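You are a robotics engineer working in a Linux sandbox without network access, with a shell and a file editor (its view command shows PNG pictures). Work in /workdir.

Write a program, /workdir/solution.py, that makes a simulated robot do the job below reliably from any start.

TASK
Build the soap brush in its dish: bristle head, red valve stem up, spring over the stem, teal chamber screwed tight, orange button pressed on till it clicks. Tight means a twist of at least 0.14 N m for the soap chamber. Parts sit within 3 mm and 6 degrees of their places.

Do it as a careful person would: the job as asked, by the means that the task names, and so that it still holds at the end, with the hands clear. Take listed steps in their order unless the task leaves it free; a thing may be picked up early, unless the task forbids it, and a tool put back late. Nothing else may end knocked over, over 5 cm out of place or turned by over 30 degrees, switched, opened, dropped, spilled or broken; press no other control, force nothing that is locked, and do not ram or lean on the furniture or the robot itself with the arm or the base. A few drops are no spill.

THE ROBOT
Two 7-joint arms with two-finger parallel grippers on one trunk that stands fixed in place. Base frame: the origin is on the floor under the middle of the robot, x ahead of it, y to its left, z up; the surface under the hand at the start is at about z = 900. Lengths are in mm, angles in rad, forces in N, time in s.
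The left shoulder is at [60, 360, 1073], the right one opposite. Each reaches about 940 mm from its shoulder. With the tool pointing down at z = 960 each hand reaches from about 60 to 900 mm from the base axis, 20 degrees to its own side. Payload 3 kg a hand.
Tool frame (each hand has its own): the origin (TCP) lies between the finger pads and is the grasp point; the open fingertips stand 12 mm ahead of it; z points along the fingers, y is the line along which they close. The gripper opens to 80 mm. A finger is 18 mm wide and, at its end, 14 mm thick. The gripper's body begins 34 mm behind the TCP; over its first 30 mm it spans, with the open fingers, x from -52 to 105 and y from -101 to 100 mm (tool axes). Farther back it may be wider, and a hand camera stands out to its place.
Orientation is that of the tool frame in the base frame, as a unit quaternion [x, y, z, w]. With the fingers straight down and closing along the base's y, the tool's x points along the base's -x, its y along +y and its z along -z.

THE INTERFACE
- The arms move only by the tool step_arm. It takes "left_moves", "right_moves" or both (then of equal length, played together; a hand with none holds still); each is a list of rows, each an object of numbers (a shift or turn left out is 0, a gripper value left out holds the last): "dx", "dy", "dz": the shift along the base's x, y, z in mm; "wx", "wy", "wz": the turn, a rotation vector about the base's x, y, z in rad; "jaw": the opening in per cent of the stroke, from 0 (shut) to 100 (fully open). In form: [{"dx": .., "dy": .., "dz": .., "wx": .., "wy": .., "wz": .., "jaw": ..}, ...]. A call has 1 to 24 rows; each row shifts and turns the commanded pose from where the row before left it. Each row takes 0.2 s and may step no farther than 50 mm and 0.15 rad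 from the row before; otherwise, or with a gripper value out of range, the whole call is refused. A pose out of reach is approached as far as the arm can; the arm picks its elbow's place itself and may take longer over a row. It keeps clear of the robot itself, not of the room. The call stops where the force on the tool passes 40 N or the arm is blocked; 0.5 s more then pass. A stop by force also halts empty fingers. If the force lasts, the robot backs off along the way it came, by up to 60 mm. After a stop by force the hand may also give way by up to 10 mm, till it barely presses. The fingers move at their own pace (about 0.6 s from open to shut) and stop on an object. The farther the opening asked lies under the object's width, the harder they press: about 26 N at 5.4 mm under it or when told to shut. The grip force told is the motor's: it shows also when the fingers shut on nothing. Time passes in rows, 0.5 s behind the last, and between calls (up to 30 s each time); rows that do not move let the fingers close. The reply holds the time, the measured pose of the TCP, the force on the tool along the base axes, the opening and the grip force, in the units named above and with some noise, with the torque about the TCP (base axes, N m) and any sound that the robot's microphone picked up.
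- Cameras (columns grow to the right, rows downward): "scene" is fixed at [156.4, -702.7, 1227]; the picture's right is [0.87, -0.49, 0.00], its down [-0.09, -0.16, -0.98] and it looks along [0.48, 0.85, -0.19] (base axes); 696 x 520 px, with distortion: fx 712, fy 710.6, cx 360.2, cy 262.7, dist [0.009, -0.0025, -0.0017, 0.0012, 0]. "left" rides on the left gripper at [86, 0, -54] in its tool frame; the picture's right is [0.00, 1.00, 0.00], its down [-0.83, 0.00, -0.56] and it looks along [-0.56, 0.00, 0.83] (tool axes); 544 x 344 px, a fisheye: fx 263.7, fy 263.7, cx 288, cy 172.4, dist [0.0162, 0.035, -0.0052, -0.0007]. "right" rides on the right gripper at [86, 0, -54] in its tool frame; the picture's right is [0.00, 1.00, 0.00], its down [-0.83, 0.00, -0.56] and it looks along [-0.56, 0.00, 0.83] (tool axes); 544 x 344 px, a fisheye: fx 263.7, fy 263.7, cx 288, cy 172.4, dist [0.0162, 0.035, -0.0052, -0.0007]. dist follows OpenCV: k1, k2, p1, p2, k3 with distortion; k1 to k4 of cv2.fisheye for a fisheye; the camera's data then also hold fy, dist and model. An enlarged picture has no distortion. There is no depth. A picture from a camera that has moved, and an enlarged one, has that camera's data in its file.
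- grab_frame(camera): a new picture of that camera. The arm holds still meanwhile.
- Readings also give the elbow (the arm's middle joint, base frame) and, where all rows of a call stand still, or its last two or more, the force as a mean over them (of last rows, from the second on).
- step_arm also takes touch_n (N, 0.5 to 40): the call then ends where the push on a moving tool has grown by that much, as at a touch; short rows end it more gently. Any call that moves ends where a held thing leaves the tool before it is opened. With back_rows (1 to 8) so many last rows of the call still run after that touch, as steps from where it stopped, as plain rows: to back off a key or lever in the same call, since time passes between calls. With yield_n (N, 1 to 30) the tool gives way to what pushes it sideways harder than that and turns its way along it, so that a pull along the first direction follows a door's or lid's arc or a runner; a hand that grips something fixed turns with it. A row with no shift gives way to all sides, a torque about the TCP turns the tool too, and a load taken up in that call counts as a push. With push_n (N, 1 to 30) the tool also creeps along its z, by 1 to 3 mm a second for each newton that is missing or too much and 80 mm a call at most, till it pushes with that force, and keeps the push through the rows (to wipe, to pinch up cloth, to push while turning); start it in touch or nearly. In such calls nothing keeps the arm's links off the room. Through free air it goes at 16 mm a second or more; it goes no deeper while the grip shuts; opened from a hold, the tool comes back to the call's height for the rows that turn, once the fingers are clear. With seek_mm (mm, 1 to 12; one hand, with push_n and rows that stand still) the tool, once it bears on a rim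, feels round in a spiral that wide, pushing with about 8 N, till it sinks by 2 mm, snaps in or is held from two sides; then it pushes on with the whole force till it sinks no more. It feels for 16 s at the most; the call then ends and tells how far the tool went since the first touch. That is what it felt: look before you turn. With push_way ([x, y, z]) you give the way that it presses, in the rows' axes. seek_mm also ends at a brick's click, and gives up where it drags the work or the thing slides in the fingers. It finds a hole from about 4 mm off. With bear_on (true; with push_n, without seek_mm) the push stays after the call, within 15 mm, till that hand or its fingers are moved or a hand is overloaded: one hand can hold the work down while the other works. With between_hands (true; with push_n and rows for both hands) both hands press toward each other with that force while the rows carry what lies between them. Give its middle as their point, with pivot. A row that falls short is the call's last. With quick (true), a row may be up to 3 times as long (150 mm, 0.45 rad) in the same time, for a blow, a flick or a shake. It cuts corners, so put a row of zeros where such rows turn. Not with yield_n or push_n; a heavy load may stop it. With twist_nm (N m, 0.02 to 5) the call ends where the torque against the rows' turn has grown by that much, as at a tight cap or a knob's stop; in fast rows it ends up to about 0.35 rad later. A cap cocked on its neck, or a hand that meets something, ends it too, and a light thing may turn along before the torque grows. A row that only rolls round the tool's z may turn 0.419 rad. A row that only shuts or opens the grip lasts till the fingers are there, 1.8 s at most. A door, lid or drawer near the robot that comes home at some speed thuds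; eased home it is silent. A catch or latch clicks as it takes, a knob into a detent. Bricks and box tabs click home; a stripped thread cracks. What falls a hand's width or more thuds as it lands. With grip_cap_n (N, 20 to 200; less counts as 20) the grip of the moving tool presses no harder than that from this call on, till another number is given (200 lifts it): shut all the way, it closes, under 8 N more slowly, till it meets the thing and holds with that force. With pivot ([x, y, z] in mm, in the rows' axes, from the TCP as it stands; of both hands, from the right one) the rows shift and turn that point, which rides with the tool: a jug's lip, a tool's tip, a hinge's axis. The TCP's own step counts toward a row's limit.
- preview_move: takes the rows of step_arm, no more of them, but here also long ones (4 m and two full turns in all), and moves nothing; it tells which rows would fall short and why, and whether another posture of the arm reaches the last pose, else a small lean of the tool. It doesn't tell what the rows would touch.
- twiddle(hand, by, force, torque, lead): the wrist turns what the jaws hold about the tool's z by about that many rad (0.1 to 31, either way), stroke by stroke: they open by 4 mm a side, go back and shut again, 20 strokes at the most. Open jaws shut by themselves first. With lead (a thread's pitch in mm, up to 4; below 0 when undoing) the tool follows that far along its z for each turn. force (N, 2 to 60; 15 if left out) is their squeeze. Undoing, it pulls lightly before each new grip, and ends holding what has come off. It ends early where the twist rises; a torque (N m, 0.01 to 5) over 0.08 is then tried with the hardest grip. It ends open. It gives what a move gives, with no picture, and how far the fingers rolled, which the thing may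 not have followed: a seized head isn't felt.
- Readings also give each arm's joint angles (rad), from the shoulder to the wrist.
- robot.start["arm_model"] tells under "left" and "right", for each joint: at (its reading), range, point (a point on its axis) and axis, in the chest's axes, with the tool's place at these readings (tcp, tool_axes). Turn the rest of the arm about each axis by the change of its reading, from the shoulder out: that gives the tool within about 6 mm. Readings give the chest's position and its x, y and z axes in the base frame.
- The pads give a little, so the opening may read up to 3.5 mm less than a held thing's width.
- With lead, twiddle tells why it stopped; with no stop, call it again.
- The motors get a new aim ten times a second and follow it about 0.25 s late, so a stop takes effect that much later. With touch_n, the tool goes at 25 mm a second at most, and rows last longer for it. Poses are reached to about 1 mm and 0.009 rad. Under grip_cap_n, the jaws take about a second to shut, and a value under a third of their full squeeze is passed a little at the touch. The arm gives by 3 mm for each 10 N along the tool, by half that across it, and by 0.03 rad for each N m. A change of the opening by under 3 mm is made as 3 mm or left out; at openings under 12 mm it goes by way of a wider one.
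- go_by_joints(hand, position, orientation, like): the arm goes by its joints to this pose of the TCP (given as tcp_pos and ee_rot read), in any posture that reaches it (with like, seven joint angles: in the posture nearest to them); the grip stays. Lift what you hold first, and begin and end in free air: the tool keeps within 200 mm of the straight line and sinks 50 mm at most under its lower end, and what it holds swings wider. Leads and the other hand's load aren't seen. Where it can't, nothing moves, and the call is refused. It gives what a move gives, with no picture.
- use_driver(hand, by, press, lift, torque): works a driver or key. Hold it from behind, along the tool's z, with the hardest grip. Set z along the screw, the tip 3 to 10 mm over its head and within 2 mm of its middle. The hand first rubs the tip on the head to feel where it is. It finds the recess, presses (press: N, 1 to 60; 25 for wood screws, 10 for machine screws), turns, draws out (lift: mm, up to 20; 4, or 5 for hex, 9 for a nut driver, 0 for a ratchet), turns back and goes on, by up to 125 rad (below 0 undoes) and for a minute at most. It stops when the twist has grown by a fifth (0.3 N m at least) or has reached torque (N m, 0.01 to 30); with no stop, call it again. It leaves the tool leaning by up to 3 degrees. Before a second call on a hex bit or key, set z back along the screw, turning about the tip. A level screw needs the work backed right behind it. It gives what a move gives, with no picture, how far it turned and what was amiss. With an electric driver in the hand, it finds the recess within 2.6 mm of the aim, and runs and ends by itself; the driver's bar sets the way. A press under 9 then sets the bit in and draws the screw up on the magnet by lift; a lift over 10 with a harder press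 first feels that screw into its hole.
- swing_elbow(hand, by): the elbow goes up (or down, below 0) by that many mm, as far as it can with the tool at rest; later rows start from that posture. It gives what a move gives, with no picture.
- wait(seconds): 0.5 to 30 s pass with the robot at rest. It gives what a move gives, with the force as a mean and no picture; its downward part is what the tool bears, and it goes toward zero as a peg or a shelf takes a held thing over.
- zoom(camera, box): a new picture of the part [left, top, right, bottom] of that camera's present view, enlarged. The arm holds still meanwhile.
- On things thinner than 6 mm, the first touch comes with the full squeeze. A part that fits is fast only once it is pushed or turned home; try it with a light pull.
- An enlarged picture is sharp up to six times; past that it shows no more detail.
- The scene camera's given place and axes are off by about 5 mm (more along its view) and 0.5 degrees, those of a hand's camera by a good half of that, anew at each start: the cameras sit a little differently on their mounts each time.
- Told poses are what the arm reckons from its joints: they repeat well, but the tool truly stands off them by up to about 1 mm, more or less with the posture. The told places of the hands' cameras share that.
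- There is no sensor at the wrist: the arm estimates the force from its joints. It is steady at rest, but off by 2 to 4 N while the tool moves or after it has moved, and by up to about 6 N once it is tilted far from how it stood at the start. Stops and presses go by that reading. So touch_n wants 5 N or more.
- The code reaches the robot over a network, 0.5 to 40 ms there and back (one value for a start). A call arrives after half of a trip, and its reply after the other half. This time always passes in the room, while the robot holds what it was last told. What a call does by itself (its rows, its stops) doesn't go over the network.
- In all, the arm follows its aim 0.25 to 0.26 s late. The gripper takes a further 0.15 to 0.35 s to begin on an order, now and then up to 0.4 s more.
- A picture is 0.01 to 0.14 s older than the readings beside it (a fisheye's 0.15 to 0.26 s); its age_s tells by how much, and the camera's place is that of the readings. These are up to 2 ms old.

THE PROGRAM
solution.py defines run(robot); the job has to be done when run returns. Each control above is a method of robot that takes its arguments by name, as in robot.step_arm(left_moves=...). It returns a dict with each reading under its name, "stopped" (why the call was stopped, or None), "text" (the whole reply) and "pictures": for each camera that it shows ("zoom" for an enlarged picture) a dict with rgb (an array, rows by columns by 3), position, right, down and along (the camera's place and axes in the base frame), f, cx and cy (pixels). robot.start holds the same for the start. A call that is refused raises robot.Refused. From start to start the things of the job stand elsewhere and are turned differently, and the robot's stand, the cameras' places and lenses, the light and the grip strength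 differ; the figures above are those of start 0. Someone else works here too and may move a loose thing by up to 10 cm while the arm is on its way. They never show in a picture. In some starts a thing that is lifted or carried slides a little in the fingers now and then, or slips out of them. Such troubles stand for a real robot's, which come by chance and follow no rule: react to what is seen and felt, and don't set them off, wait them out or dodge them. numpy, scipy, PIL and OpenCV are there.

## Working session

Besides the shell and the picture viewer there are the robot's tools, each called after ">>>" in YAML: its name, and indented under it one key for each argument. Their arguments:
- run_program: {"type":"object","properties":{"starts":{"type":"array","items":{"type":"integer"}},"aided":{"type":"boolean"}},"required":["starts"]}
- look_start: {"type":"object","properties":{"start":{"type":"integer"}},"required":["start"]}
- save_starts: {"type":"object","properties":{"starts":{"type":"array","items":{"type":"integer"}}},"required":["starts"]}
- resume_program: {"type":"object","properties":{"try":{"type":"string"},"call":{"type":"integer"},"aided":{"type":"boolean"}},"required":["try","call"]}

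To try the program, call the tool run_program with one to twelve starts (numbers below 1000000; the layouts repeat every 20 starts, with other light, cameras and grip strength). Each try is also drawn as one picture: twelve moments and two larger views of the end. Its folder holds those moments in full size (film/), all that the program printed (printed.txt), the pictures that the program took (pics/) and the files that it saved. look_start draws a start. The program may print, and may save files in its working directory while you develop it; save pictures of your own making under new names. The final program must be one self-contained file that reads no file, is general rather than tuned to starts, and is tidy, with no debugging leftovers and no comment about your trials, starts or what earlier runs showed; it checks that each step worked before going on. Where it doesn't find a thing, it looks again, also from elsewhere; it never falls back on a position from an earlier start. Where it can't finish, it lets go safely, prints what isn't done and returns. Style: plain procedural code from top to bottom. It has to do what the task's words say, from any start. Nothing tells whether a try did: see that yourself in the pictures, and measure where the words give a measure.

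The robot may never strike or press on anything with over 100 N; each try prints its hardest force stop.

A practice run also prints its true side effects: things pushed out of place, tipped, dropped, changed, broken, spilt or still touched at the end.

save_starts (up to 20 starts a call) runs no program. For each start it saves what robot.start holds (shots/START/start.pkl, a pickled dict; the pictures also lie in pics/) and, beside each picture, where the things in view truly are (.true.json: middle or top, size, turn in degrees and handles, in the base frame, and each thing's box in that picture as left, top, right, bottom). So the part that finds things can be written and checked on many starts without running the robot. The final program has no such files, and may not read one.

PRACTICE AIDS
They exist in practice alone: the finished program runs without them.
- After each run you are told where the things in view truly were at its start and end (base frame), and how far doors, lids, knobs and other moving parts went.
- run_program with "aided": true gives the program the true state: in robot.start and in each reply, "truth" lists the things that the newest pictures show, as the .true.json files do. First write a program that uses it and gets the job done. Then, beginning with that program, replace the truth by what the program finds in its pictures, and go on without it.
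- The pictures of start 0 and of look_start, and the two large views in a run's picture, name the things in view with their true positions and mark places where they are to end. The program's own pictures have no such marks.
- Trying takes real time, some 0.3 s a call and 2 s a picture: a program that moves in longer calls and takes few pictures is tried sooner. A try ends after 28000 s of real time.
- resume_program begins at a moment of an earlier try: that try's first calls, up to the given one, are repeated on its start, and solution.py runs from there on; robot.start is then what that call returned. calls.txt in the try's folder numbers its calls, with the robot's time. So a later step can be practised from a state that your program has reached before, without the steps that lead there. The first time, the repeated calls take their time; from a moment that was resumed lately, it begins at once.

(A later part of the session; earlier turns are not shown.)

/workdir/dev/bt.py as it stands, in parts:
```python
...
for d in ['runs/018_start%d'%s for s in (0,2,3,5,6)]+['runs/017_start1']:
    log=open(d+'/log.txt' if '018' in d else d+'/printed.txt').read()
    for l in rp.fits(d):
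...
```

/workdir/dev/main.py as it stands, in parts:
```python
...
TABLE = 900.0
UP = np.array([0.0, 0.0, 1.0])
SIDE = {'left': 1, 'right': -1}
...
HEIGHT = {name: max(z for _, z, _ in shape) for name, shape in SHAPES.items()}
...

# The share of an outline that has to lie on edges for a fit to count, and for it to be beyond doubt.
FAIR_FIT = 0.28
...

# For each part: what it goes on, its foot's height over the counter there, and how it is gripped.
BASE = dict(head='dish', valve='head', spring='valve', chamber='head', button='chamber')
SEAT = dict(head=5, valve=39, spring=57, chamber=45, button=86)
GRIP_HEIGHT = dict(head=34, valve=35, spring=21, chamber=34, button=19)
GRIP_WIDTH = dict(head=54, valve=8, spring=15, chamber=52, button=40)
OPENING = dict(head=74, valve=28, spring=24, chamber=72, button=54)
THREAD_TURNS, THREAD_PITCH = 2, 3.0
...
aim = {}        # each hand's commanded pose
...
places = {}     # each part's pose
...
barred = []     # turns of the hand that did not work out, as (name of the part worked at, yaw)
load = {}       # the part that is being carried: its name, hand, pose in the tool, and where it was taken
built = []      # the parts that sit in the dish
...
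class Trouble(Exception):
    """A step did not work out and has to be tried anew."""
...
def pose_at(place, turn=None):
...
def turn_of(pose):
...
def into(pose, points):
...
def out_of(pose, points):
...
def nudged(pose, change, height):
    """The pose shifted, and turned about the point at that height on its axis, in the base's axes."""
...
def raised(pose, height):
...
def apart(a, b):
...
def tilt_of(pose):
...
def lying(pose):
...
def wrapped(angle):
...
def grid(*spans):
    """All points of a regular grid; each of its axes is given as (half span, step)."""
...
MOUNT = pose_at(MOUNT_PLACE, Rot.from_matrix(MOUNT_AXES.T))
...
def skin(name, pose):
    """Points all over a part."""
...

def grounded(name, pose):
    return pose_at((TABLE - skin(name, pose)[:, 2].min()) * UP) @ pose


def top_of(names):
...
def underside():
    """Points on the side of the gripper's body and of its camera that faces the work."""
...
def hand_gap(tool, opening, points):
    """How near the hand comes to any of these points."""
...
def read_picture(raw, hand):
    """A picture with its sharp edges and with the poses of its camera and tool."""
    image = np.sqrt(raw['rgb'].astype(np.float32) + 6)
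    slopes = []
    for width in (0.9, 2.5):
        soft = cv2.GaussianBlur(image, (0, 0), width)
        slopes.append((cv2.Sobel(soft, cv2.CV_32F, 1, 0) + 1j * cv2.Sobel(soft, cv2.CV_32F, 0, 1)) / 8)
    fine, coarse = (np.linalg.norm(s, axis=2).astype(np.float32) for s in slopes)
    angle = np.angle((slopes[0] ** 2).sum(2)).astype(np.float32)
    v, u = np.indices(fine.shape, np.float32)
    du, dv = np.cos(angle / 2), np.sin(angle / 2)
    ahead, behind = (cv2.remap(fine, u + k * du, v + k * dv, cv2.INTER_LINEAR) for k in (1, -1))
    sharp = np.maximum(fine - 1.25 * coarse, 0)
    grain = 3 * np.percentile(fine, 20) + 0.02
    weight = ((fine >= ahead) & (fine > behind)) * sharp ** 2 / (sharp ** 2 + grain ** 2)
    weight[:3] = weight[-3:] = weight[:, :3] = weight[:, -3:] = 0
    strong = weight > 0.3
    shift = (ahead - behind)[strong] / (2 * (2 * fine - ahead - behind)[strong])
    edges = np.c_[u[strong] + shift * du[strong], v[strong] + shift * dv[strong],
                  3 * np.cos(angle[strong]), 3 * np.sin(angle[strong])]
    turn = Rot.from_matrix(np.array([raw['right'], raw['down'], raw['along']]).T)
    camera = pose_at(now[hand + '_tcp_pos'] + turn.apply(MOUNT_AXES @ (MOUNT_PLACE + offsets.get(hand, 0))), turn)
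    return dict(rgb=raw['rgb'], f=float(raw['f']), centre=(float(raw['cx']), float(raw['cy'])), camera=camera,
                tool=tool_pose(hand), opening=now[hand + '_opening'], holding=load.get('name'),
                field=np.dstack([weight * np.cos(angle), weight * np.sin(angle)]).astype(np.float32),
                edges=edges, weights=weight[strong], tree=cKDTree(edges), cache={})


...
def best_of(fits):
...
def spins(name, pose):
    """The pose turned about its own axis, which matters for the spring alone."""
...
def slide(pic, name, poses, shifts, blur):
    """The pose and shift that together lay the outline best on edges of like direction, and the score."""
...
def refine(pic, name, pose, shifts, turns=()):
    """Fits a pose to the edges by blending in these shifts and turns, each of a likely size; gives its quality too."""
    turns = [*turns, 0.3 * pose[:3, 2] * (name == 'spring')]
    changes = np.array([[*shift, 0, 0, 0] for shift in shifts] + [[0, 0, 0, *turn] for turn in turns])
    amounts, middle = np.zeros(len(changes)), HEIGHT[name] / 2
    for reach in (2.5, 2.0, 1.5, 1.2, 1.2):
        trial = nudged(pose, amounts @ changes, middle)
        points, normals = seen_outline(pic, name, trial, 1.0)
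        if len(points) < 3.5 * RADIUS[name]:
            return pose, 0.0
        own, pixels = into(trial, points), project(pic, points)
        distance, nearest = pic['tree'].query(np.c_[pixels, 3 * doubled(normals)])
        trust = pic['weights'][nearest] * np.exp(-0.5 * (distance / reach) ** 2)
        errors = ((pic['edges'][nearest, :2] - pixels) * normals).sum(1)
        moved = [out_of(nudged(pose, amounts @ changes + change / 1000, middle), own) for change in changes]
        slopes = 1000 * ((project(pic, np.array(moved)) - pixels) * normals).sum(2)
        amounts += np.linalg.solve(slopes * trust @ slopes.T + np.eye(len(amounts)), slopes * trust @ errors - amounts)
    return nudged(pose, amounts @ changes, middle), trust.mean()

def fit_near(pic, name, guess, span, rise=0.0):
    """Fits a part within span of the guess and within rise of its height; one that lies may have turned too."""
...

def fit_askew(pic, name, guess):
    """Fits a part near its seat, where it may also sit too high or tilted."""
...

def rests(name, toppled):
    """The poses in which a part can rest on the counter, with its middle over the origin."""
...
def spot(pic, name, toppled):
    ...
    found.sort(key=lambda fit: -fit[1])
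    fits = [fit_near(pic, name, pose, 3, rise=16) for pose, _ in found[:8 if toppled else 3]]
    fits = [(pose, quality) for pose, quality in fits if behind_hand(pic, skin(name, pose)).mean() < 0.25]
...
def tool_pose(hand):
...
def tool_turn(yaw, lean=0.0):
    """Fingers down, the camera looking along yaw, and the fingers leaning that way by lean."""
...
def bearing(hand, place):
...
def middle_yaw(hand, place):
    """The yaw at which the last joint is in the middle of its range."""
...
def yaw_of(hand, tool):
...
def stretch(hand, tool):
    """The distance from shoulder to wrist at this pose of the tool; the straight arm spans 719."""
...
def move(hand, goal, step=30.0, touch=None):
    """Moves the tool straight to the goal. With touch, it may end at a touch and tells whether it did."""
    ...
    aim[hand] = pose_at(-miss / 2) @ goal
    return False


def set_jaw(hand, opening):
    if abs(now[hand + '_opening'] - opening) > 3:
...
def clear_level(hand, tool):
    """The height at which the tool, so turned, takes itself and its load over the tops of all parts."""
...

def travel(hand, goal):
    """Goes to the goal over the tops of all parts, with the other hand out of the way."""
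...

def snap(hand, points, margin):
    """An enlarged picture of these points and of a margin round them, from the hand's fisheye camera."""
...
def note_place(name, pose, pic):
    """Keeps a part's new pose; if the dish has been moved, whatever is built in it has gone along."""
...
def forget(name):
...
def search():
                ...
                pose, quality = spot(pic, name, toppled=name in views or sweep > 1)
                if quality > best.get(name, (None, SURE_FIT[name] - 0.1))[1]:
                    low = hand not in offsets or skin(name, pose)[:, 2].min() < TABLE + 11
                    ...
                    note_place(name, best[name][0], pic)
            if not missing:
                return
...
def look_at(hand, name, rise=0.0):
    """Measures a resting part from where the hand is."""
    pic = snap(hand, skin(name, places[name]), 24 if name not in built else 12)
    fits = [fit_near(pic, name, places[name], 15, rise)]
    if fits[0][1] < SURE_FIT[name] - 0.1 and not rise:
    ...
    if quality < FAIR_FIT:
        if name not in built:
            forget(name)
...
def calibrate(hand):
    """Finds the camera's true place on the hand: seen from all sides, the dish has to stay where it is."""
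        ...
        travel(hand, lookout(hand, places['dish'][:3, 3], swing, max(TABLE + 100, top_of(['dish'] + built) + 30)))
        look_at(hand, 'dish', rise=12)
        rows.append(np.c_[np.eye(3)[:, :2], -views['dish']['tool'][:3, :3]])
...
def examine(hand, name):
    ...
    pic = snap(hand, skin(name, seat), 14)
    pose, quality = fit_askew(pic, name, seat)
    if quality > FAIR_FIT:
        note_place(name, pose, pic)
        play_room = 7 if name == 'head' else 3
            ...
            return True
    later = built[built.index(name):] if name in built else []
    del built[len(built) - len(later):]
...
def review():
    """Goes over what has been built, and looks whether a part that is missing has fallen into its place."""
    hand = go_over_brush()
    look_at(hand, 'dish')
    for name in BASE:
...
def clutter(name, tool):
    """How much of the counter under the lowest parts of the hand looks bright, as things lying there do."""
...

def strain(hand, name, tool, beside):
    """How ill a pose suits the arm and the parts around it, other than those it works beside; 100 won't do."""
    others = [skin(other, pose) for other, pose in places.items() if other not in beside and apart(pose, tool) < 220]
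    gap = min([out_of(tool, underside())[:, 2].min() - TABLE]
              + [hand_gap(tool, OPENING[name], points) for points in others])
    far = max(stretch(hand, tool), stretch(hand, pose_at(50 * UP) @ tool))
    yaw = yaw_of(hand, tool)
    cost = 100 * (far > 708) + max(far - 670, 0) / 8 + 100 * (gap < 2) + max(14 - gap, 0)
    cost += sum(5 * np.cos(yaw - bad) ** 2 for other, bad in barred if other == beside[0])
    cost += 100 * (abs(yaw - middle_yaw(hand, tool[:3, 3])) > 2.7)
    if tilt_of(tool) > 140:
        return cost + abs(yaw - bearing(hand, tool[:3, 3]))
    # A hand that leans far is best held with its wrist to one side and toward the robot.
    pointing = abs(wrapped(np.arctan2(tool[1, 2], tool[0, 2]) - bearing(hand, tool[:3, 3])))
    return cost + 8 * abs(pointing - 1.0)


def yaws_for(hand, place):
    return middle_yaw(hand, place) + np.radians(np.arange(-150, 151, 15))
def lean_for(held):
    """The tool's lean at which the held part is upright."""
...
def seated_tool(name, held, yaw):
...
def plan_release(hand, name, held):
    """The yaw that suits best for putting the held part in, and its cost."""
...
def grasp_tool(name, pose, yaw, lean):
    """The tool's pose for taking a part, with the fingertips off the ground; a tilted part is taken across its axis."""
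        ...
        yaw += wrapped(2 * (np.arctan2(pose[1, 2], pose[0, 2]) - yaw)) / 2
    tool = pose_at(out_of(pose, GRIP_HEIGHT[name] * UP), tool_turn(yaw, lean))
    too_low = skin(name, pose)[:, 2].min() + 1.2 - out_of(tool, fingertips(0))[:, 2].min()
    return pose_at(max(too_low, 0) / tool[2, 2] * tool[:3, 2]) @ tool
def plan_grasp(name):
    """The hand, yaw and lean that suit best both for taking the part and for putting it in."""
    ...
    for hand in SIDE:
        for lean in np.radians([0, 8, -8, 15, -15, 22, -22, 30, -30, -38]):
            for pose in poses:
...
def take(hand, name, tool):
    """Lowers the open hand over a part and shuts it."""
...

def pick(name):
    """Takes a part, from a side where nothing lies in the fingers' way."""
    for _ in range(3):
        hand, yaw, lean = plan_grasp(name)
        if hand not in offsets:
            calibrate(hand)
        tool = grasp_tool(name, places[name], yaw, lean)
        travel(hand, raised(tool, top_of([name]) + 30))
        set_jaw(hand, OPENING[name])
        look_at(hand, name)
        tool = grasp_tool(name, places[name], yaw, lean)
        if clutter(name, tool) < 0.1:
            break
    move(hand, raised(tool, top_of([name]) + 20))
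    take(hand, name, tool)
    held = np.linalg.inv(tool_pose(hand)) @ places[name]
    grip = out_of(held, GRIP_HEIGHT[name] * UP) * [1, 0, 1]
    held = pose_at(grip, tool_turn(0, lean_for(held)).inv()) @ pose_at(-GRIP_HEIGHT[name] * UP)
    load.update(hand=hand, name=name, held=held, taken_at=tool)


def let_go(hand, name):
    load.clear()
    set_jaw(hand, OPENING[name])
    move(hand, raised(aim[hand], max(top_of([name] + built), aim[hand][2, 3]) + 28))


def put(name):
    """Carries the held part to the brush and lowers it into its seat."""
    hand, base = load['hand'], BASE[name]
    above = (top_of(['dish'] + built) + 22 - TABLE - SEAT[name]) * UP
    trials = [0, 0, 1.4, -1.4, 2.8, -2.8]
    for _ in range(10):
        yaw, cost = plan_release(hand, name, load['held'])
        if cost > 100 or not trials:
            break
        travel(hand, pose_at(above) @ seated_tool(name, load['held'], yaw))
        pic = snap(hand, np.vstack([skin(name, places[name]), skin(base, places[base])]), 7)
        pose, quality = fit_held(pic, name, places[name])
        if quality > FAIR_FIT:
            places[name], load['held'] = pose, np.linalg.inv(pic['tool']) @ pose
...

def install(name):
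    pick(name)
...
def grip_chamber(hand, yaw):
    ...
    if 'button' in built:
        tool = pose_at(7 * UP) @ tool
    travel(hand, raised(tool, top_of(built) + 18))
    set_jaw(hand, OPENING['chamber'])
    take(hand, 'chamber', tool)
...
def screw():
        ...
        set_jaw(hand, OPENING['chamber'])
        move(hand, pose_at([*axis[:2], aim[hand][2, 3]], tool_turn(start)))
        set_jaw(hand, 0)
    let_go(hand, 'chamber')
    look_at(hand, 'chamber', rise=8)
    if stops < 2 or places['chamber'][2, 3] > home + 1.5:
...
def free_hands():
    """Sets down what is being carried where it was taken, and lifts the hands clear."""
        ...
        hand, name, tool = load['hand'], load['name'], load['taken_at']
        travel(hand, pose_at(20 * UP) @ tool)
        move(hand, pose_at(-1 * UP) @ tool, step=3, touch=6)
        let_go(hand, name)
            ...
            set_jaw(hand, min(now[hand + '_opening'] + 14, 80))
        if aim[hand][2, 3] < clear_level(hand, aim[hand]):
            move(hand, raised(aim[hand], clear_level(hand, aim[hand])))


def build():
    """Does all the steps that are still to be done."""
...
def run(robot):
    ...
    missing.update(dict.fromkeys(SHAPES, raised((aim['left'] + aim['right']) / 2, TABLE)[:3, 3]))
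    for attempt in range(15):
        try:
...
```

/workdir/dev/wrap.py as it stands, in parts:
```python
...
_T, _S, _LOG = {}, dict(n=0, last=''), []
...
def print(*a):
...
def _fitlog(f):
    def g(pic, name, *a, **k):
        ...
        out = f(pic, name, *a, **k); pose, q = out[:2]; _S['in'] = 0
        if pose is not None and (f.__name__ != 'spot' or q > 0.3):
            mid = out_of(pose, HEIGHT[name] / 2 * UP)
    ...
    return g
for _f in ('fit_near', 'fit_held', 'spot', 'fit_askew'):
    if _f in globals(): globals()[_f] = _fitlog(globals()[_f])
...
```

```bash
cd /workdir && python3 - <<'E'
s=open('dev/main.py').read()
def rep(a,b,n=1):
    global s
    assert s.count(a)==n,(a,s.count(a)); s=s.replace(a,b)
def cut(a,b,new):
    global s
    i=s.index(a); j=s.index(b,i); s=s[:i]+new+s[j:]
cut("# The share of an outline","# For each part: what","""# The share of each part's outline that usually lies on sharp edges. The quality of a fit is measured against
# that; FAIR is enough for it to count, SURE puts it beyond doubt.
USUAL_FIT = dict(dish=0.6, head=0.48, valve=0.56, spring=0.44, chamber=0.56, button=0.72)
FAIR, SURE = 0.48, 0.8

""")
rep("chamber=34, button=19","chamber=29, button=19")
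rep("holding=load.get('name'),","holding=load.get('name'),\n                slack=0 if hand in offsets else 11,")
rep("middle), trust.mean()","middle), trust.mean() / USUAL_FIT[name]")
cut("def fit_askew(","def rests(",'''def fit_resting(pic, name, guess, span, rise=0.0):
    """Fits a part at about the height of the guess or, failing that, at another one above the counter."""
    fits = [fit_near(pic, name, guess, span, rise + pic['slack'])]
    if 0.15 < fits[0][1] < SURE:
        pose, quality = fit_near(pic, name, fits[0][0], 5, rise=16)
        if -4 - pic['slack'] < bottom_of(name, pose) - TABLE < max(bottom_of(name, guess) - TABLE, 10) + 16:
            fits.append((pose, quality - 0.12))
    return best_of(fits)


def fit_askew(pic, name, guess):
    """Fits a part near its seat, where it may also sit too high or tilted."""
    fits = [fit_resting(pic, name, guess, 9)]
    for tilt in grid((0.42, 0.14), (0.42, 0.14)) if fits[0][1] < SURE else []:
        if np.linalg.norm(tilt) < 0.45:
            pose, _ = fit_near(pic, name, nudged(guess, np.r_[0, 0, 4, tilt, 0], HEIGHT[name] / 2), 9, rise=7)
            pose, quality = refine(pic, name, pose, 2 * np.eye(3), 0.05 * np.eye(3)[:2])
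            fits.append((pose, quality - 0.12))
    return best_of(fits)


def fit_held(pic, name, guess):
    """Fits the part in the fingers, which may have slid or turned since it was last seen."""
    x, y, z = pic['tool'][:3, :3].T
    axis = guess[:3, 2]
    pose, _ = slide(pic, name, spins(name, guess), grid((0.7, 0.35), (1.4, 0.35)) @ [y, axis], 2.0)
    pose, quality = refine(pic, name, pose, [0.5 * y, 0.5 * axis])
    if quality > 0.65 and np.linalg.norm((pose - guess)[:3, 3]) < 1.3:
        return pose, quality
    fits = [(pose, quality)]
    for swing in np.radians(np.arange(-28, 29, 4)):
        pose = nudged(guess, np.r_[-4 * UP, swing * y], into(guess, pic['tool'][:3, 3])[2])
        pose, _ = slide(pic, name, spins(name, pose), grid((9, 0.7), (0.7, 0.7), (12, 0.7)) @ [x, y, z], 3.0)
        pose, quality = refine(pic, name, pose, [x, y, z], [0.01 * x, 0.03 * y])
        fits.append((pose, quality - 0.08 - 0.2 * abs(swing)))
    return best_of(fits)


''')
rep("""def grounded(name, pose):
    return pose_at((TABLE - skin(name, pose)[:, 2].min()) * UP) @ pose
""","""def bottom_of(name, pose):
    return skin(name, pose)[:, 2].min()


def grounded(name, pose):
    return pose_at((TABLE - bottom_of(name, pose)) * UP) @ pose
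""")
rep("fits = [fit_near(pic, name, pose, 3, rise=16) for pose, _ in found[:8 if toppled else 3]]","fits = [fit_resting(pic, name, pose, 3) for pose, _ in found[:6 if toppled else 3]]")
cut("def travel(","def snap(",'''def rise(hand):
    level = clear_level(hand, aim[hand])
    if aim[hand][2, 3] < level - 2:
        move(hand, raised(aim[hand], level))


def travel(hand, goal):
    """Goes to the goal, or as low over it as clears the tops of all parts, with the other hand out of the way."""
    other = 'left' if hand == 'right' else 'right'
    park = pose_at([380, 440 * SIDE[other], 1220], tool_turn(0))
    if apart(aim[other], park) > 20:
        rise(other)
        move(other, park, step=45)
    level = max(clear_level(hand, aim[hand]), clear_level(hand, goal))
    if aim[hand][2, 3] < level - 2:
        move(hand, raised(aim[hand], level))
    if (turn_of(aim[hand]).inv() * turn_of(goal)).magnitude() > 0.6:
        # A hand that leans far cannot be swung about freely, so it goes upright in between.
        for end in [pose for pose in (aim[hand], goal) if tilt_of(pose) < 135]:
            move(hand, pose_at([*end[:2, 3], level], tool_turn(yaw_of(hand, end))))
    move(hand, raised(goal, max(goal[2, 3], level)))


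''')
cut("                if quality > best.get(name","            if not missing:","""                if quality > best.get(name, (None, 0.6))[1]:
                    low = bottom_of(name, pose) < TABLE + 3 + pic['slack']
                    best[name] = grounded(name, pose) if low else pose, quality, pic
                if quality > SURE:
                    note_place(name, best[name][0], pic)
""")
cut("    fits = [fit_near(pic, name, places[name], 15, rise)]","        if name not in built:","""    pose, quality = fit_resting(pic, name, places[name], 15, rise)
    if quality < FAIR:
""")
rep("look_at(hand, 'dish', rise=12)","look_at(hand, 'dish')")
rep("fit_askew(pic, name, seat)","fit_askew(pic, name, places[name] if name in built else seat)")
rep("    if quality > FAIR_FIT:\n        note_place","    if quality > FAIR:\n        note_place")
cut("    later = built[built.index(name):]","    return False\n\n\ndef review","""    while name in built[:-1]:
        forget(built.pop())
    if name in built:
        built.pop()
    if quality <= FAIR and name in places:
        forget(name)
""")
cut("def strain(","def yaws_for(",'''def strain(hand, name, tool, beside):
    """How ill a pose suits the arm and the parts around it, other than those it works beside; 100 won't do."""
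    others = [skin(other, pose) for other, pose in places.items() if other not in beside and apart(pose, tool) < 330]
    gap = hand_gap(tool, OPENING[name], np.vstack(others)) if others else np.inf
    low = out_of(tool, underside())[:, 2].min() - TABLE
    far = max(stretch(hand, tool), stretch(hand, pose_at(50 * UP) @ tool))
    yaw = yaw_of(hand, tool)
    cost = 100 * (far > 708 or gap < 2 or low < 6 or abs(yaw - middle_yaw(hand, tool[:3, 3])) > 2.7)
    cost += max(far - 670, 0) / 8 + max(14 - gap, 0) + 0.6 * max(26 - low, 0)
    cost += sum(5 * np.cos(yaw - bad) ** 2 for other, bad in barred if other == beside[0])
    if tilt_of(tool) > 135:
        return cost + abs(yaw - bearing(hand, tool[:3, 3]))
    # A hand that leans far is best held with its wrist to one side and toward the robot.
    pointing = abs(wrapped(np.arctan2(tool[1, 2], tool[0, 2]) - bearing(hand, tool[:3, 3])))
    return cost + 8 * abs(pointing - 1.1) + 100 * (pointing < 0.5)


''')
rep("""    tool = pose_at(out_of(pose, GRIP_HEIGHT[name] * UP), tool_turn(yaw, lean))
    too_low = skin(name, pose)[:, 2].min() + 1.2""","""    height = min(GRIP_HEIGHT[name], HEIGHT[name] - 10) if lying(pose) else GRIP_HEIGHT[name]
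    tool = pose_at(out_of(pose, height * UP), tool_turn(yaw, lean))
    too_low = bottom_of(name, pose) + 1.2""")
rep("[0, 8, -8, 15, -15, 22, -22, 30, -30, -38]","[0, 6, -6, 12, -12, 17, -17, 22, -22, 30, -30]")
cut("def pick(","def install(",'''def pick(name):
    """Takes a part, after a look from the side that suits best."""
    hand, yaw, lean = plan_grasp(name)
    for last_look in (False, False, True):
        if hand not in offsets:
            calibrate(hand)
        travel(hand, grasp_tool(name, places[name], yaw, lean))
        set_jaw(hand, OPENING[name])
        look_at(hand, name)
        tool = grasp_tool(name, places[name], yaw, lean)
        if last_look or clutter(name, tool) < 0.1:
            break
        plan = plan_grasp(name)
        if plan[0] == hand and np.allclose(plan[1:], (yaw, lean), atol=0.1):
            break
        hand, yaw, lean = plan
    move(hand, raised(tool, clear_level(hand, tool)))
    take(hand, name, tool)
    held = np.linalg.inv(tool_pose(hand)) @ places[name]
    height = into(held, np.zeros(3))[2] * UP
    held = pose_at(out_of(held, height) * [1, 0, 1], tool_turn(0, lean_for(held)).inv()) @ pose_at(-height)
    load.update(hand=hand, name=name, held=held, taken_at=tool)


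def let_go(hand, name):
    """Opens the hand and lifts it. The chamber can cling to a finger, and is then wiped off on its seat."""
    load.clear()
    down = aim[hand]
    up = raised(down, max(top_of([name] + built), down[2, 3]) + 28)
    set_jaw(hand, OPENING[name])
    clinging = pose_at(up[:3, 3] - down[:3, 3]) @ places[name]
    for _ in range(4):
        move(hand, up)
        if name != 'chamber' or fit_askew(snap(hand, skin(name, clinging), 14), name, clinging)[1] < 0.65:
            return
        move(hand, pose_at(-7 * UP) @ down, step=4, touch=20)
    raise Trouble(f'the {name} clings to a finger')


def hover(tool, base):
    """Where the hand waits before it goes down to this pose: so that its camera sees the base past the held part."""
    lift = top_of(['dish'] + built) + 22 - bottom_of(load['name'], tool @ load['held'])
    camera = pose_at(lift * UP) @ tool @ MOUNT
    ahead = np.cross(tool[:3, 1], UP)
    sight = out_of(places[base], HEIGHT[base] * UP) - camera[:3, 3]
    steepest = min(np.arctan2(camera[:3, 2] @ ahead, -camera[2, 2]) + 0.15, 1.4)
    return pose_at(lift * UP + max(sight @ ahead + sight[2] * np.tan(steepest), 0) * ahead) @ tool


def put(name):
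    """Carries the held part to the brush and lowers it into its seat."""
    hand, base = load['hand'], BASE[name]
    trials = [0, 0, 1.4, -1.4, 2.8, -2.8]
    for _ in range(10):
        yaw, cost = plan_release(hand, name, load['held'])
        if cost > 100 or not trials:
            break
        expected = seated_tool(name, load['held'], yaw)
        travel(hand, hover(expected, base))
        pic = snap(hand, np.vstack([skin(name, places[name]), skin(base, places[base])]), 7)
        pose, quality = fit_held(pic, name, places[name])
        if quality > FAIR:
            places[name], load['held'] = pose, np.linalg.inv(pic['tool']) @ pose
        pose, quality = fit_near(pic, base, places[base], 12)
        if quality < FAIR:
            barred.append((base, yaw))
            raise Trouble(f'the {base} is not where it was seen')
        note_place(base, pose, pic)
        seat = seated_tool(name, load['held'], yaw)
        if apart(seat, expected) > 6:
            continue
        # The picture tells least along the camera's direction, so further trials spread along it.
        seat = pose_at(trials.pop(0) * np.cross(seat[:3, 1], UP)) @ seat
        if apart(seat, aim[hand]) > 6:
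            move(hand, raised(seat, aim[hand][2, 3]))
        move(hand, pose_at((top_of(['dish'] + built) + 10 - TABLE - SEAT[name]) * UP) @ seat)
        move(hand, pose_at(-3 * UP) @ seat, step=3, touch=6)
        if places[name][2, 3] < TABLE + SEAT[name] + 2.5:
            return let_go(hand, name)
    barred.append((base, yaw))
    raise Trouble(f'the {name} does not go in')


''')
rep("""        tool = pose_at(7 * UP) @ tool
    travel(hand, raised(tool, top_of(built) + 18))
""","""        tool = pose_at(9 * UP) @ tool
    travel(hand, tool)
""")
rep("move(hand, pose_at([*axis[:2], aim[hand][2, 3]], tool_turn(start)))","move(hand, pose_at([*axis[:2], home + turns * THREAD_PITCH + GRIP_HEIGHT['chamber']], tool_turn(start)))")
rep("""    let_go(hand, 'chamber')
    look_at(hand, 'chamber', rise=8)""","""    places['chamber'] = raised(places['chamber'], home + turns * THREAD_PITCH)
    let_go(hand, 'chamber')
    look_at(hand, 'chamber', rise=6)""")
rep("""        travel(hand, pose_at(20 * UP) @ tool)
        move(hand, pose_at(-1 * UP) @ tool, step=3, touch=6)""","""        travel(hand, tool)
        move(hand, pose_at(-1 * UP) @ tool, step=4, touch=6)""")
rep("""        if aim[hand][2, 3] < clear_level(hand, aim[hand]):
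            move(hand, raised(aim[hand], clear_level(hand, aim[hand])))
""","""        rise(hand)
""")
cut("    for attempt in range(15):","    else:\n        undone","""    troubles = []
    while len(troubles) < 20 and all(troubles.count(trouble) < 4 for trouble in troubles):
        try:
            if troubles:
                free_hands()
                if 'dish' in places:
                    review()
            build()
            print('The brush is built.')
            break
        except (Trouble, robot.Refused) as trouble:
            troubles.append(str(trouble))
            print(f'Trouble: {trouble}.')
""")
s=s.replace("def rise(hand)","def lift_clear(hand)").replace("        rise(other)","        lift_clear(other)").replace("        rise(hand)","        lift_clear(hand)")
open('dev/main.py','w').write(s)
w=open('dev/wrap.py').read()
w=w.replace("('fit_near', 'fit_held', 'spot', 'fit_askew')","('fit_near', 'fit_resting', 'fit_held', 'spot', 'fit_askew')").replace("q > 0.3)","q > 0.5)")
open('dev/wrap.py','w').write(w)
E
grep -n "_FIT" dev/main.py; awk 'length>120' dev/main.py
cat > dev/drop.py <<'E'


# ---- dev harness: lets go of chosen parts on the way, as if they had slipped
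import zlib as _zlib
_DROPS = __DROPS__
class _Dropper:
    def __init__(s, r):
        s.r, s.start, s.Refused = r, r.start, r.Refused
        s.rng = np.random.default_rng(_zlib.crc32(r.start['pictures']['scene']['rgb'].tobytes()) + __SEED__)
        s.plan = {n: s.rng.uniform(0.05, 1) for n in _DROPS}
    def __getattr__(s, n): return getattr(s.r, n)
    def step_arm(s, **k):
        name = load.get('name'); key = str(load.get('hand')) + '_moves'
        if name in s.plan and key in k and 'touch_n' not in k:
            rows = k[key]; length = sum(np.hypot(r.get('dx', 0), r.get('dy', 0)) for r in rows)
            if length > 25:
                cut = max(1, int(s.plan.pop(name) * (len(rows) - 4)))
                rows = [dict(r) for r in rows[:cut + 3]]
                rows[cut - 1]['jaw'] = min((GRIP_WIDTH[name] + 14) / 0.8, 100)
                s.r.step_arm(**{key: rows})
                r = s.r.step_arm(**{key: [dict(jaw=0)]}); _S['n'] += 1
                r['stopped'] = 'DROP'
                return r
        return s.r.step_arm(**k)
_run2 = run
def run(robot): _run2(_Dropper(robot))
E
cat > dev/mk.sh <<'E'
#!/bin/bash
# mk.sh            -> logged program;  mk.sh "['spring']" SEED -> with deliberate drops
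cd /workdir; cat dev/main.py dev/wrap.py > solution.py
[ -n "$1" ] && sed "s/__DROPS__/$1/; s/__SEED__/${2:-0}/" dev/drop.py >> solution.py
python3 -c "import ast;ast.parse(open('solution.py').read())"
E
chmod +x dev/mk.sh; dev/mk.sh
```

```text
40:USUAL_FIT = dict(dish=0.6, head=0.48, valve=0.56, spring=0.44, chamber=0.56, button=0.72)
364:    return nudged(pose, amounts @ changes, middle), trust.mean() / USUAL_FIT[name]
    wire = np.c_[radius * np.cos(2 * np.pi * turn), radius * np.sin(2 * np.pi * turn), np.interp(turn, [0, COILS], ends)]
```

>>> run_program:
  starts: [17,16]
  aided: true

```text
start 17: the program ran to its end; ended at 249 s after 150 calls; force stops 0; side effects: none; picture: runs/025_start17/film.png
truly, at the start (base frame, mm): brush dish middle [436.0, 16.0, 908.0], turned -51.0 degrees; bristle head middle [384.0, 112.0, 923.0], turned -40.0 degrees; brush valve middle [347.0, 64.0, 922.0], turned -91.0 degrees; valve spring middle [608.0, -97.0, 912.0], turned 150.0 degrees; soap chamber middle [547.0, -23.0, 926.0], turned -84.0 degrees; push button middle [517.0, 122.0, 912.0], turned -163.0 degrees; kitchen scale tare button middle [620.0, 154.0, 919.0], slid to -0.0 (shut 0.0, open 2.0); kitchen scale middle [636.0, 255.0, 909.0], turned -42.0 degrees; dish cloth middle [790.0, 51.0, 904.0], its own corners [[656.0, 51.0, 903.0], [790.0, -82.0, 904.0], [922.0, 54.0, 903.0], [790.0, 182.0, 903.0]], 100% lying open; kitchen roll middle [785.0, 460.0, 1024.0], turned -45.0 degrees; milk jug middle [834.0, 304.0, 950.0], turned -135.0 degrees; blender speed dial middle [896.0, 147.0, 985.0], turned to 0.0 degrees (shut 0.0, open 120.0)
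truly, at the end (base frame, mm): brush dish middle [436.0, 16.0, 908.0], turned -53.0 degrees; bristle head middle [437.0, 16.0, 928.0], turned -12.0 degrees; brush valve middle [437.0, 16.0, 961.0], turned -101.0 degrees; valve spring middle [437.0, 16.0, 969.0], turned 106.0 degrees; soap chamber middle [437.0, 16.0, 965.0], turned -157.0 degrees; push button middle [437.0, 16.0, 997.0], turned 127.0 degrees; kitchen scale tare button middle [620.0, 154.0, 919.0], slid to -0.0 (shut 0.0, open 2.0); kitchen scale middle [636.0, 255.0, 909.0], turned -42.0 degrees; dish cloth middle [790.0, 51.0, 904.0], its own corners [[656.0, 51.0, 903.0], [790.0, -82.0, 904.0], [922.0, 54.0, 903.0], [790.0, 182.0, 903.0]], 100% lying open
truly, parts that move: kitchen scale tare button slides from 0 (shut) to 2 (open) mm: -0 at the start, -0 to -0 on the way, -0 at the end; blender speed dial turns from 0 (shut) to 120 (open) degrees: 0 at the start, 0 to 0 on the way, 0 at the end; dial turns from 0 (shut) to 355 (open) degrees: 0 at the start, 0 to 0 on the way, 0 at the end
149 The brush is built.

start 16: the program ran to its end; ended at 267 s after 139 calls; force stops 0; side effects: none; picture: runs/025_start16/film.png
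truly, at the start (base frame, mm): brush dish middle [409.0, 26.0, 908.0], turned -45.0 degrees; bristle head middle [471.0, -148.0, 923.0], turned -158.0 degrees; brush valve middle [450.0, 83.0, 922.0], turned -120.0 degrees; valve spring middle [550.0, -72.0, 912.0], turned 83.0 degrees; soap chamber middle [577.0, -10.0, 926.0], turned 70.0 degrees; push button middle [468.0, -39.0, 912.0], turned -80.0 degrees; knob middle [749.0, 425.0, 1175.0], turned -45.0 degrees; kitchen scale middle [601.0, 219.0, 909.0], turned -42.0 degrees; kitchen scale tare button middle [584.0, 119.0, 919.0], slid to -0.0 (shut 0.0, open 2.0); kitchen roll middle [749.0, 425.0, 1024.0], turned -45.0 degrees; dish cloth middle [755.0, 16.0, 904.0], its own corners [[621.0, 16.0, 903.0], [755.0, -117.0, 904.0], [886.0, 18.0, 903.0], [754.0, 146.0, 903.0]], 100% lying open; mug of coffee middle [902.0, -138.0, 947.0], turned -75.0 degrees; milk jug middle [799.0, 269.0, 950.0], turned -135.0 degrees; kitchen roll stand middle [749.0, 425.0, 1037.0], turned -45.0 degrees
truly, at the end (base frame, mm): brush dish middle [409.0, 26.0, 908.0], turned -47.0 degrees; bristle head middle [409.0, 26.0, 928.0], turned -156.0 degrees; brush valve middle [409.0, 27.0, 961.0], turned -140.0 degrees; valve spring middle [408.0, 26.0, 969.0], turned 36.0 degrees; soap chamber middle [409.0, 26.0, 965.0], turned 110.0 degrees; push button middle [409.0, 26.0, 997.0], turned -160.0 degrees; kitchen scale tare button middle [584.0, 119.0, 919.0], slid to -0.0 (shut 0.0, open 2.0); kitchen scale middle [601.0, 219.0, 909.0], turned -42.0 degrees; knob middle [749.0, 425.0, 1175.0], turned -45.0 degrees; kitchen roll middle [749.0, 425.0, 1024.0], turned -45.0 degrees; dish cloth middle [755.0, 16.0,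 904.0], its own corners [[621.0, 16.0, 903.0], [755.0, -117.0, 904.0], [886.0, 18.0, 903.0], [754.0, 146.0, 903.0]], 100% lying open
truly, parts that move: kitchen scale tare button slides from 0 (shut) to 2 (open) mm: -0 at the start, -0 to -0 on the way, -0 at the end; blender speed dial turns from 0 (shut) to 120 (open) degrees: 0 at the start, 0 to 0 on the way, 0 at the end; dial turns from 0 (shut) to 355 (open) degrees: 0 at the start, 0 to 0 on the way, 0 at the end
138 The brush is built.
```

```bash
cd /workdir
cat > dev/brief.py <<'E'
import sys,re
# brief.py runs/X [from to]: log without plain moves
d=sys.argv[1]; a,b=(int(sys.argv[2]),int(sys.argv[3])) if len(sys.argv)>3 else (0,10**9); full=len(sys.argv)>4
n=0
for l in open(d+'/log.txt'):
    m=re.match(r'\s+(\d+) ',l)
    if m: n=int(m.group(1))
    if not a<=n<=b: continue
    if re.match(r'\s+\d+ t\d+ ',l) and not full and 'STOP' not in l and 'HEARD' not in l and 'touch_n' not in l: continue
    l=re.sub(r'\s+',' ',l).replace("{'touch_n': 6}",'T6').replace('stopped in row','row').replace('[ ','[')
    print(l[:190])
E
dev/mk.sh "['valve','spring']" 0
```

```text
(no output)
```

>>> run_program:
  starts: [17,5]
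  aided: true

```text
start 17: the program ran to its end; ended at 283 s after 164 calls; force stops 0; side effects: none; picture: runs/026_start17/film.png
truly, at the start (base frame, mm): brush dish middle [436.0, 16.0, 908.0], turned -51.0 degrees; bristle head middle [384.0, 112.0, 923.0], turned -40.0 degrees; brush valve middle [347.0, 64.0, 922.0], turned -91.0 degrees; valve spring middle [608.0, -97.0, 912.0], turned 150.0 degrees; soap chamber middle [547.0, -23.0, 926.0], turned -84.0 degrees; push button middle [517.0, 122.0, 912.0], turned -163.0 degrees; kitchen scale tare button middle [620.0, 154.0, 919.0], slid to -0.0 (shut 0.0, open 2.0); kitchen scale middle [636.0, 255.0, 909.0], turned -42.0 degrees; dish cloth middle [790.0, 51.0, 904.0], its own corners [[656.0, 51.0, 903.0], [790.0, -82.0, 904.0], [922.0, 54.0, 903.0], [790.0, 182.0, 903.0]], 100% lying open; kitchen roll middle [785.0, 460.0, 1024.0], turned -45.0 degrees; milk jug middle [834.0, 304.0, 950.0], turned -135.0 degrees; blender speed dial middle [896.0, 147.0, 985.0], turned to 0.0 degrees (shut 0.0, open 120.0)
truly, at the end (base frame, mm): brush dish middle [436.0, 16.0, 908.0], turned -52.0 degrees; bristle head middle [436.0, 15.0, 928.0], turned -10.0 degrees; brush valve middle [436.0, 14.0, 961.0], turned -98.0 degrees; valve spring middle [436.0, 14.0, 969.0], turned 140.0 degrees; soap chamber middle [436.0, 15.0, 965.0], turned -145.0 degrees; push button middle [436.0, 15.0, 997.0], turned 122.0 degrees; kitchen scale tare button middle [620.0, 154.0, 919.0], slid to -0.0 (shut 0.0, open 2.0); kitchen scale middle [636.0, 255.0, 909.0], turned -42.0 degrees; dish cloth middle [790.0, 51.0, 904.0], its own corners [[656.0, 51.0, 903.0], [790.0, -82.0, 904.0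], [922.0, 54.0, 903.0], [790.0, 182.0, 903.0]], 100% lying open
truly, parts that move: kitchen scale tare button slides from 0 (shut) to 2 (open) mm: -0 at the start, -0 to -0 on the way, -0 at the end; blender speed dial turns from 0 (shut) to 120 (open) degrees: 0 at the start, 0 to 0 on the way, 0 at the end; dial turns from 0 (shut) to 355 (open) degrees: 0 at the start, 0 to 0 on the way, 0 at the end
36 Trouble: the valve slipped out of the fingers.
66 Trouble: the spring slipped out of the fingers.
163 The brush is built.

start 5: the program ran to its end; ended at 333 s after 185 calls; force stops 0; side effects: none; picture: runs/026_start5/film.png
truly, at the start (base frame, mm): brush dish middle [392.0, 21.0, 908.0], turned -114.0 degrees; bristle head middle [615.0, -84.0, 923.0], turned 119.0 degrees; brush valve middle [540.0, 4.0, 922.0], turned 78.0 degrees; valve spring middle [488.0, 84.0, 912.0], turned 30.0 degrees; soap chamber middle [501.0, -68.0, 926.0], turned 152.0 degrees; push button middle [541.0, -134.0, 912.0], turned 50.0 degrees; kitchen scale tare button middle [584.0, 119.0, 919.0], slid to -0.0 (shut 0.0, open 2.0); kitchen scale middle [601.0, 219.0, 909.0], turned -42.0 degrees; knob middle [749.0, 425.0, 1175.0], turned -45.0 degrees; kitchen roll middle [749.0, 425.0, 1024.0], turned -45.0 degrees
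truly, at the end (base frame, mm): brush dish middle [392.0, 20.0, 908.0], turned -115.0 degrees; bristle head middle [392.0, 20.0, 928.0], turned 87.0 degrees; brush valve middle [391.0, 20.0, 961.0], turned 52.0 degrees; valve spring middle [391.0, 20.0, 969.0], turned 156.0 degrees; soap chamber middle [392.0, 20.0, 965.0], turned 174.0 degrees; push button middle [392.0, 20.0, 997.0], turned 50.0 degrees; kitchen scale tare button middle [584.0, 119.0, 919.0], slid to -0.0 (shut 0.0, open 2.0); kitchen scale middle [601.0, 219.0, 909.0], turned -42.0 degrees; dish cloth middle [755.0, 16.0, 904.0], its own corners [[621.0, 16.0, 903.0], [755.0, -117.0, 904.0], [886.0, 18.0, 903.0], [754.0, 146.0, 903.0]], 100% lying open
truly, parts that move: kitchen scale tare button slides from 0 (shut) to 2 (open) mm: -0 at the start, -0 to -0 on the way, -0 at the end; blender speed dial turns from 0 (shut) to 120 (open) degrees: 0 at the start, 0 to 0 on the way, 0 at the end; dial turns from 0 (shut) to 355 (open) degrees: 0 at the start, 0 to 0 on the way, 0 at the end
42 Trouble: the valve slipped out of the fingers.
75 Trouble: the spring slipped out of the fingers.
184 The brush is built.
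```

```bash
cd /workdir && ls && ls runs | tail -12 && wc -l dev/main.py && cat dev/mk.sh
```

```text
dev
log.txt
pics
runs
shots
solution.py
start0
021_start15
021_start16
021_start17
021_start18
021_start19
022_start16
023_start16
024_start17
025_start16
025_start17
026_start17
026_start5
1067 dev/main.py
#!/bin/bash
# mk.sh            -> logged program;  mk.sh "['spring']" SEED -> with deliberate drops
cd /workdir; cat dev/main.py dev/wrap.py > solution.py
[ -n "$1" ] && sed "s/__DROPS__/$1/; s/__SEED__/${2:-0}/" dev/drop.py >> solution.py
python3 -c "import ast;ast.parse(open('solution.py').read())"
```

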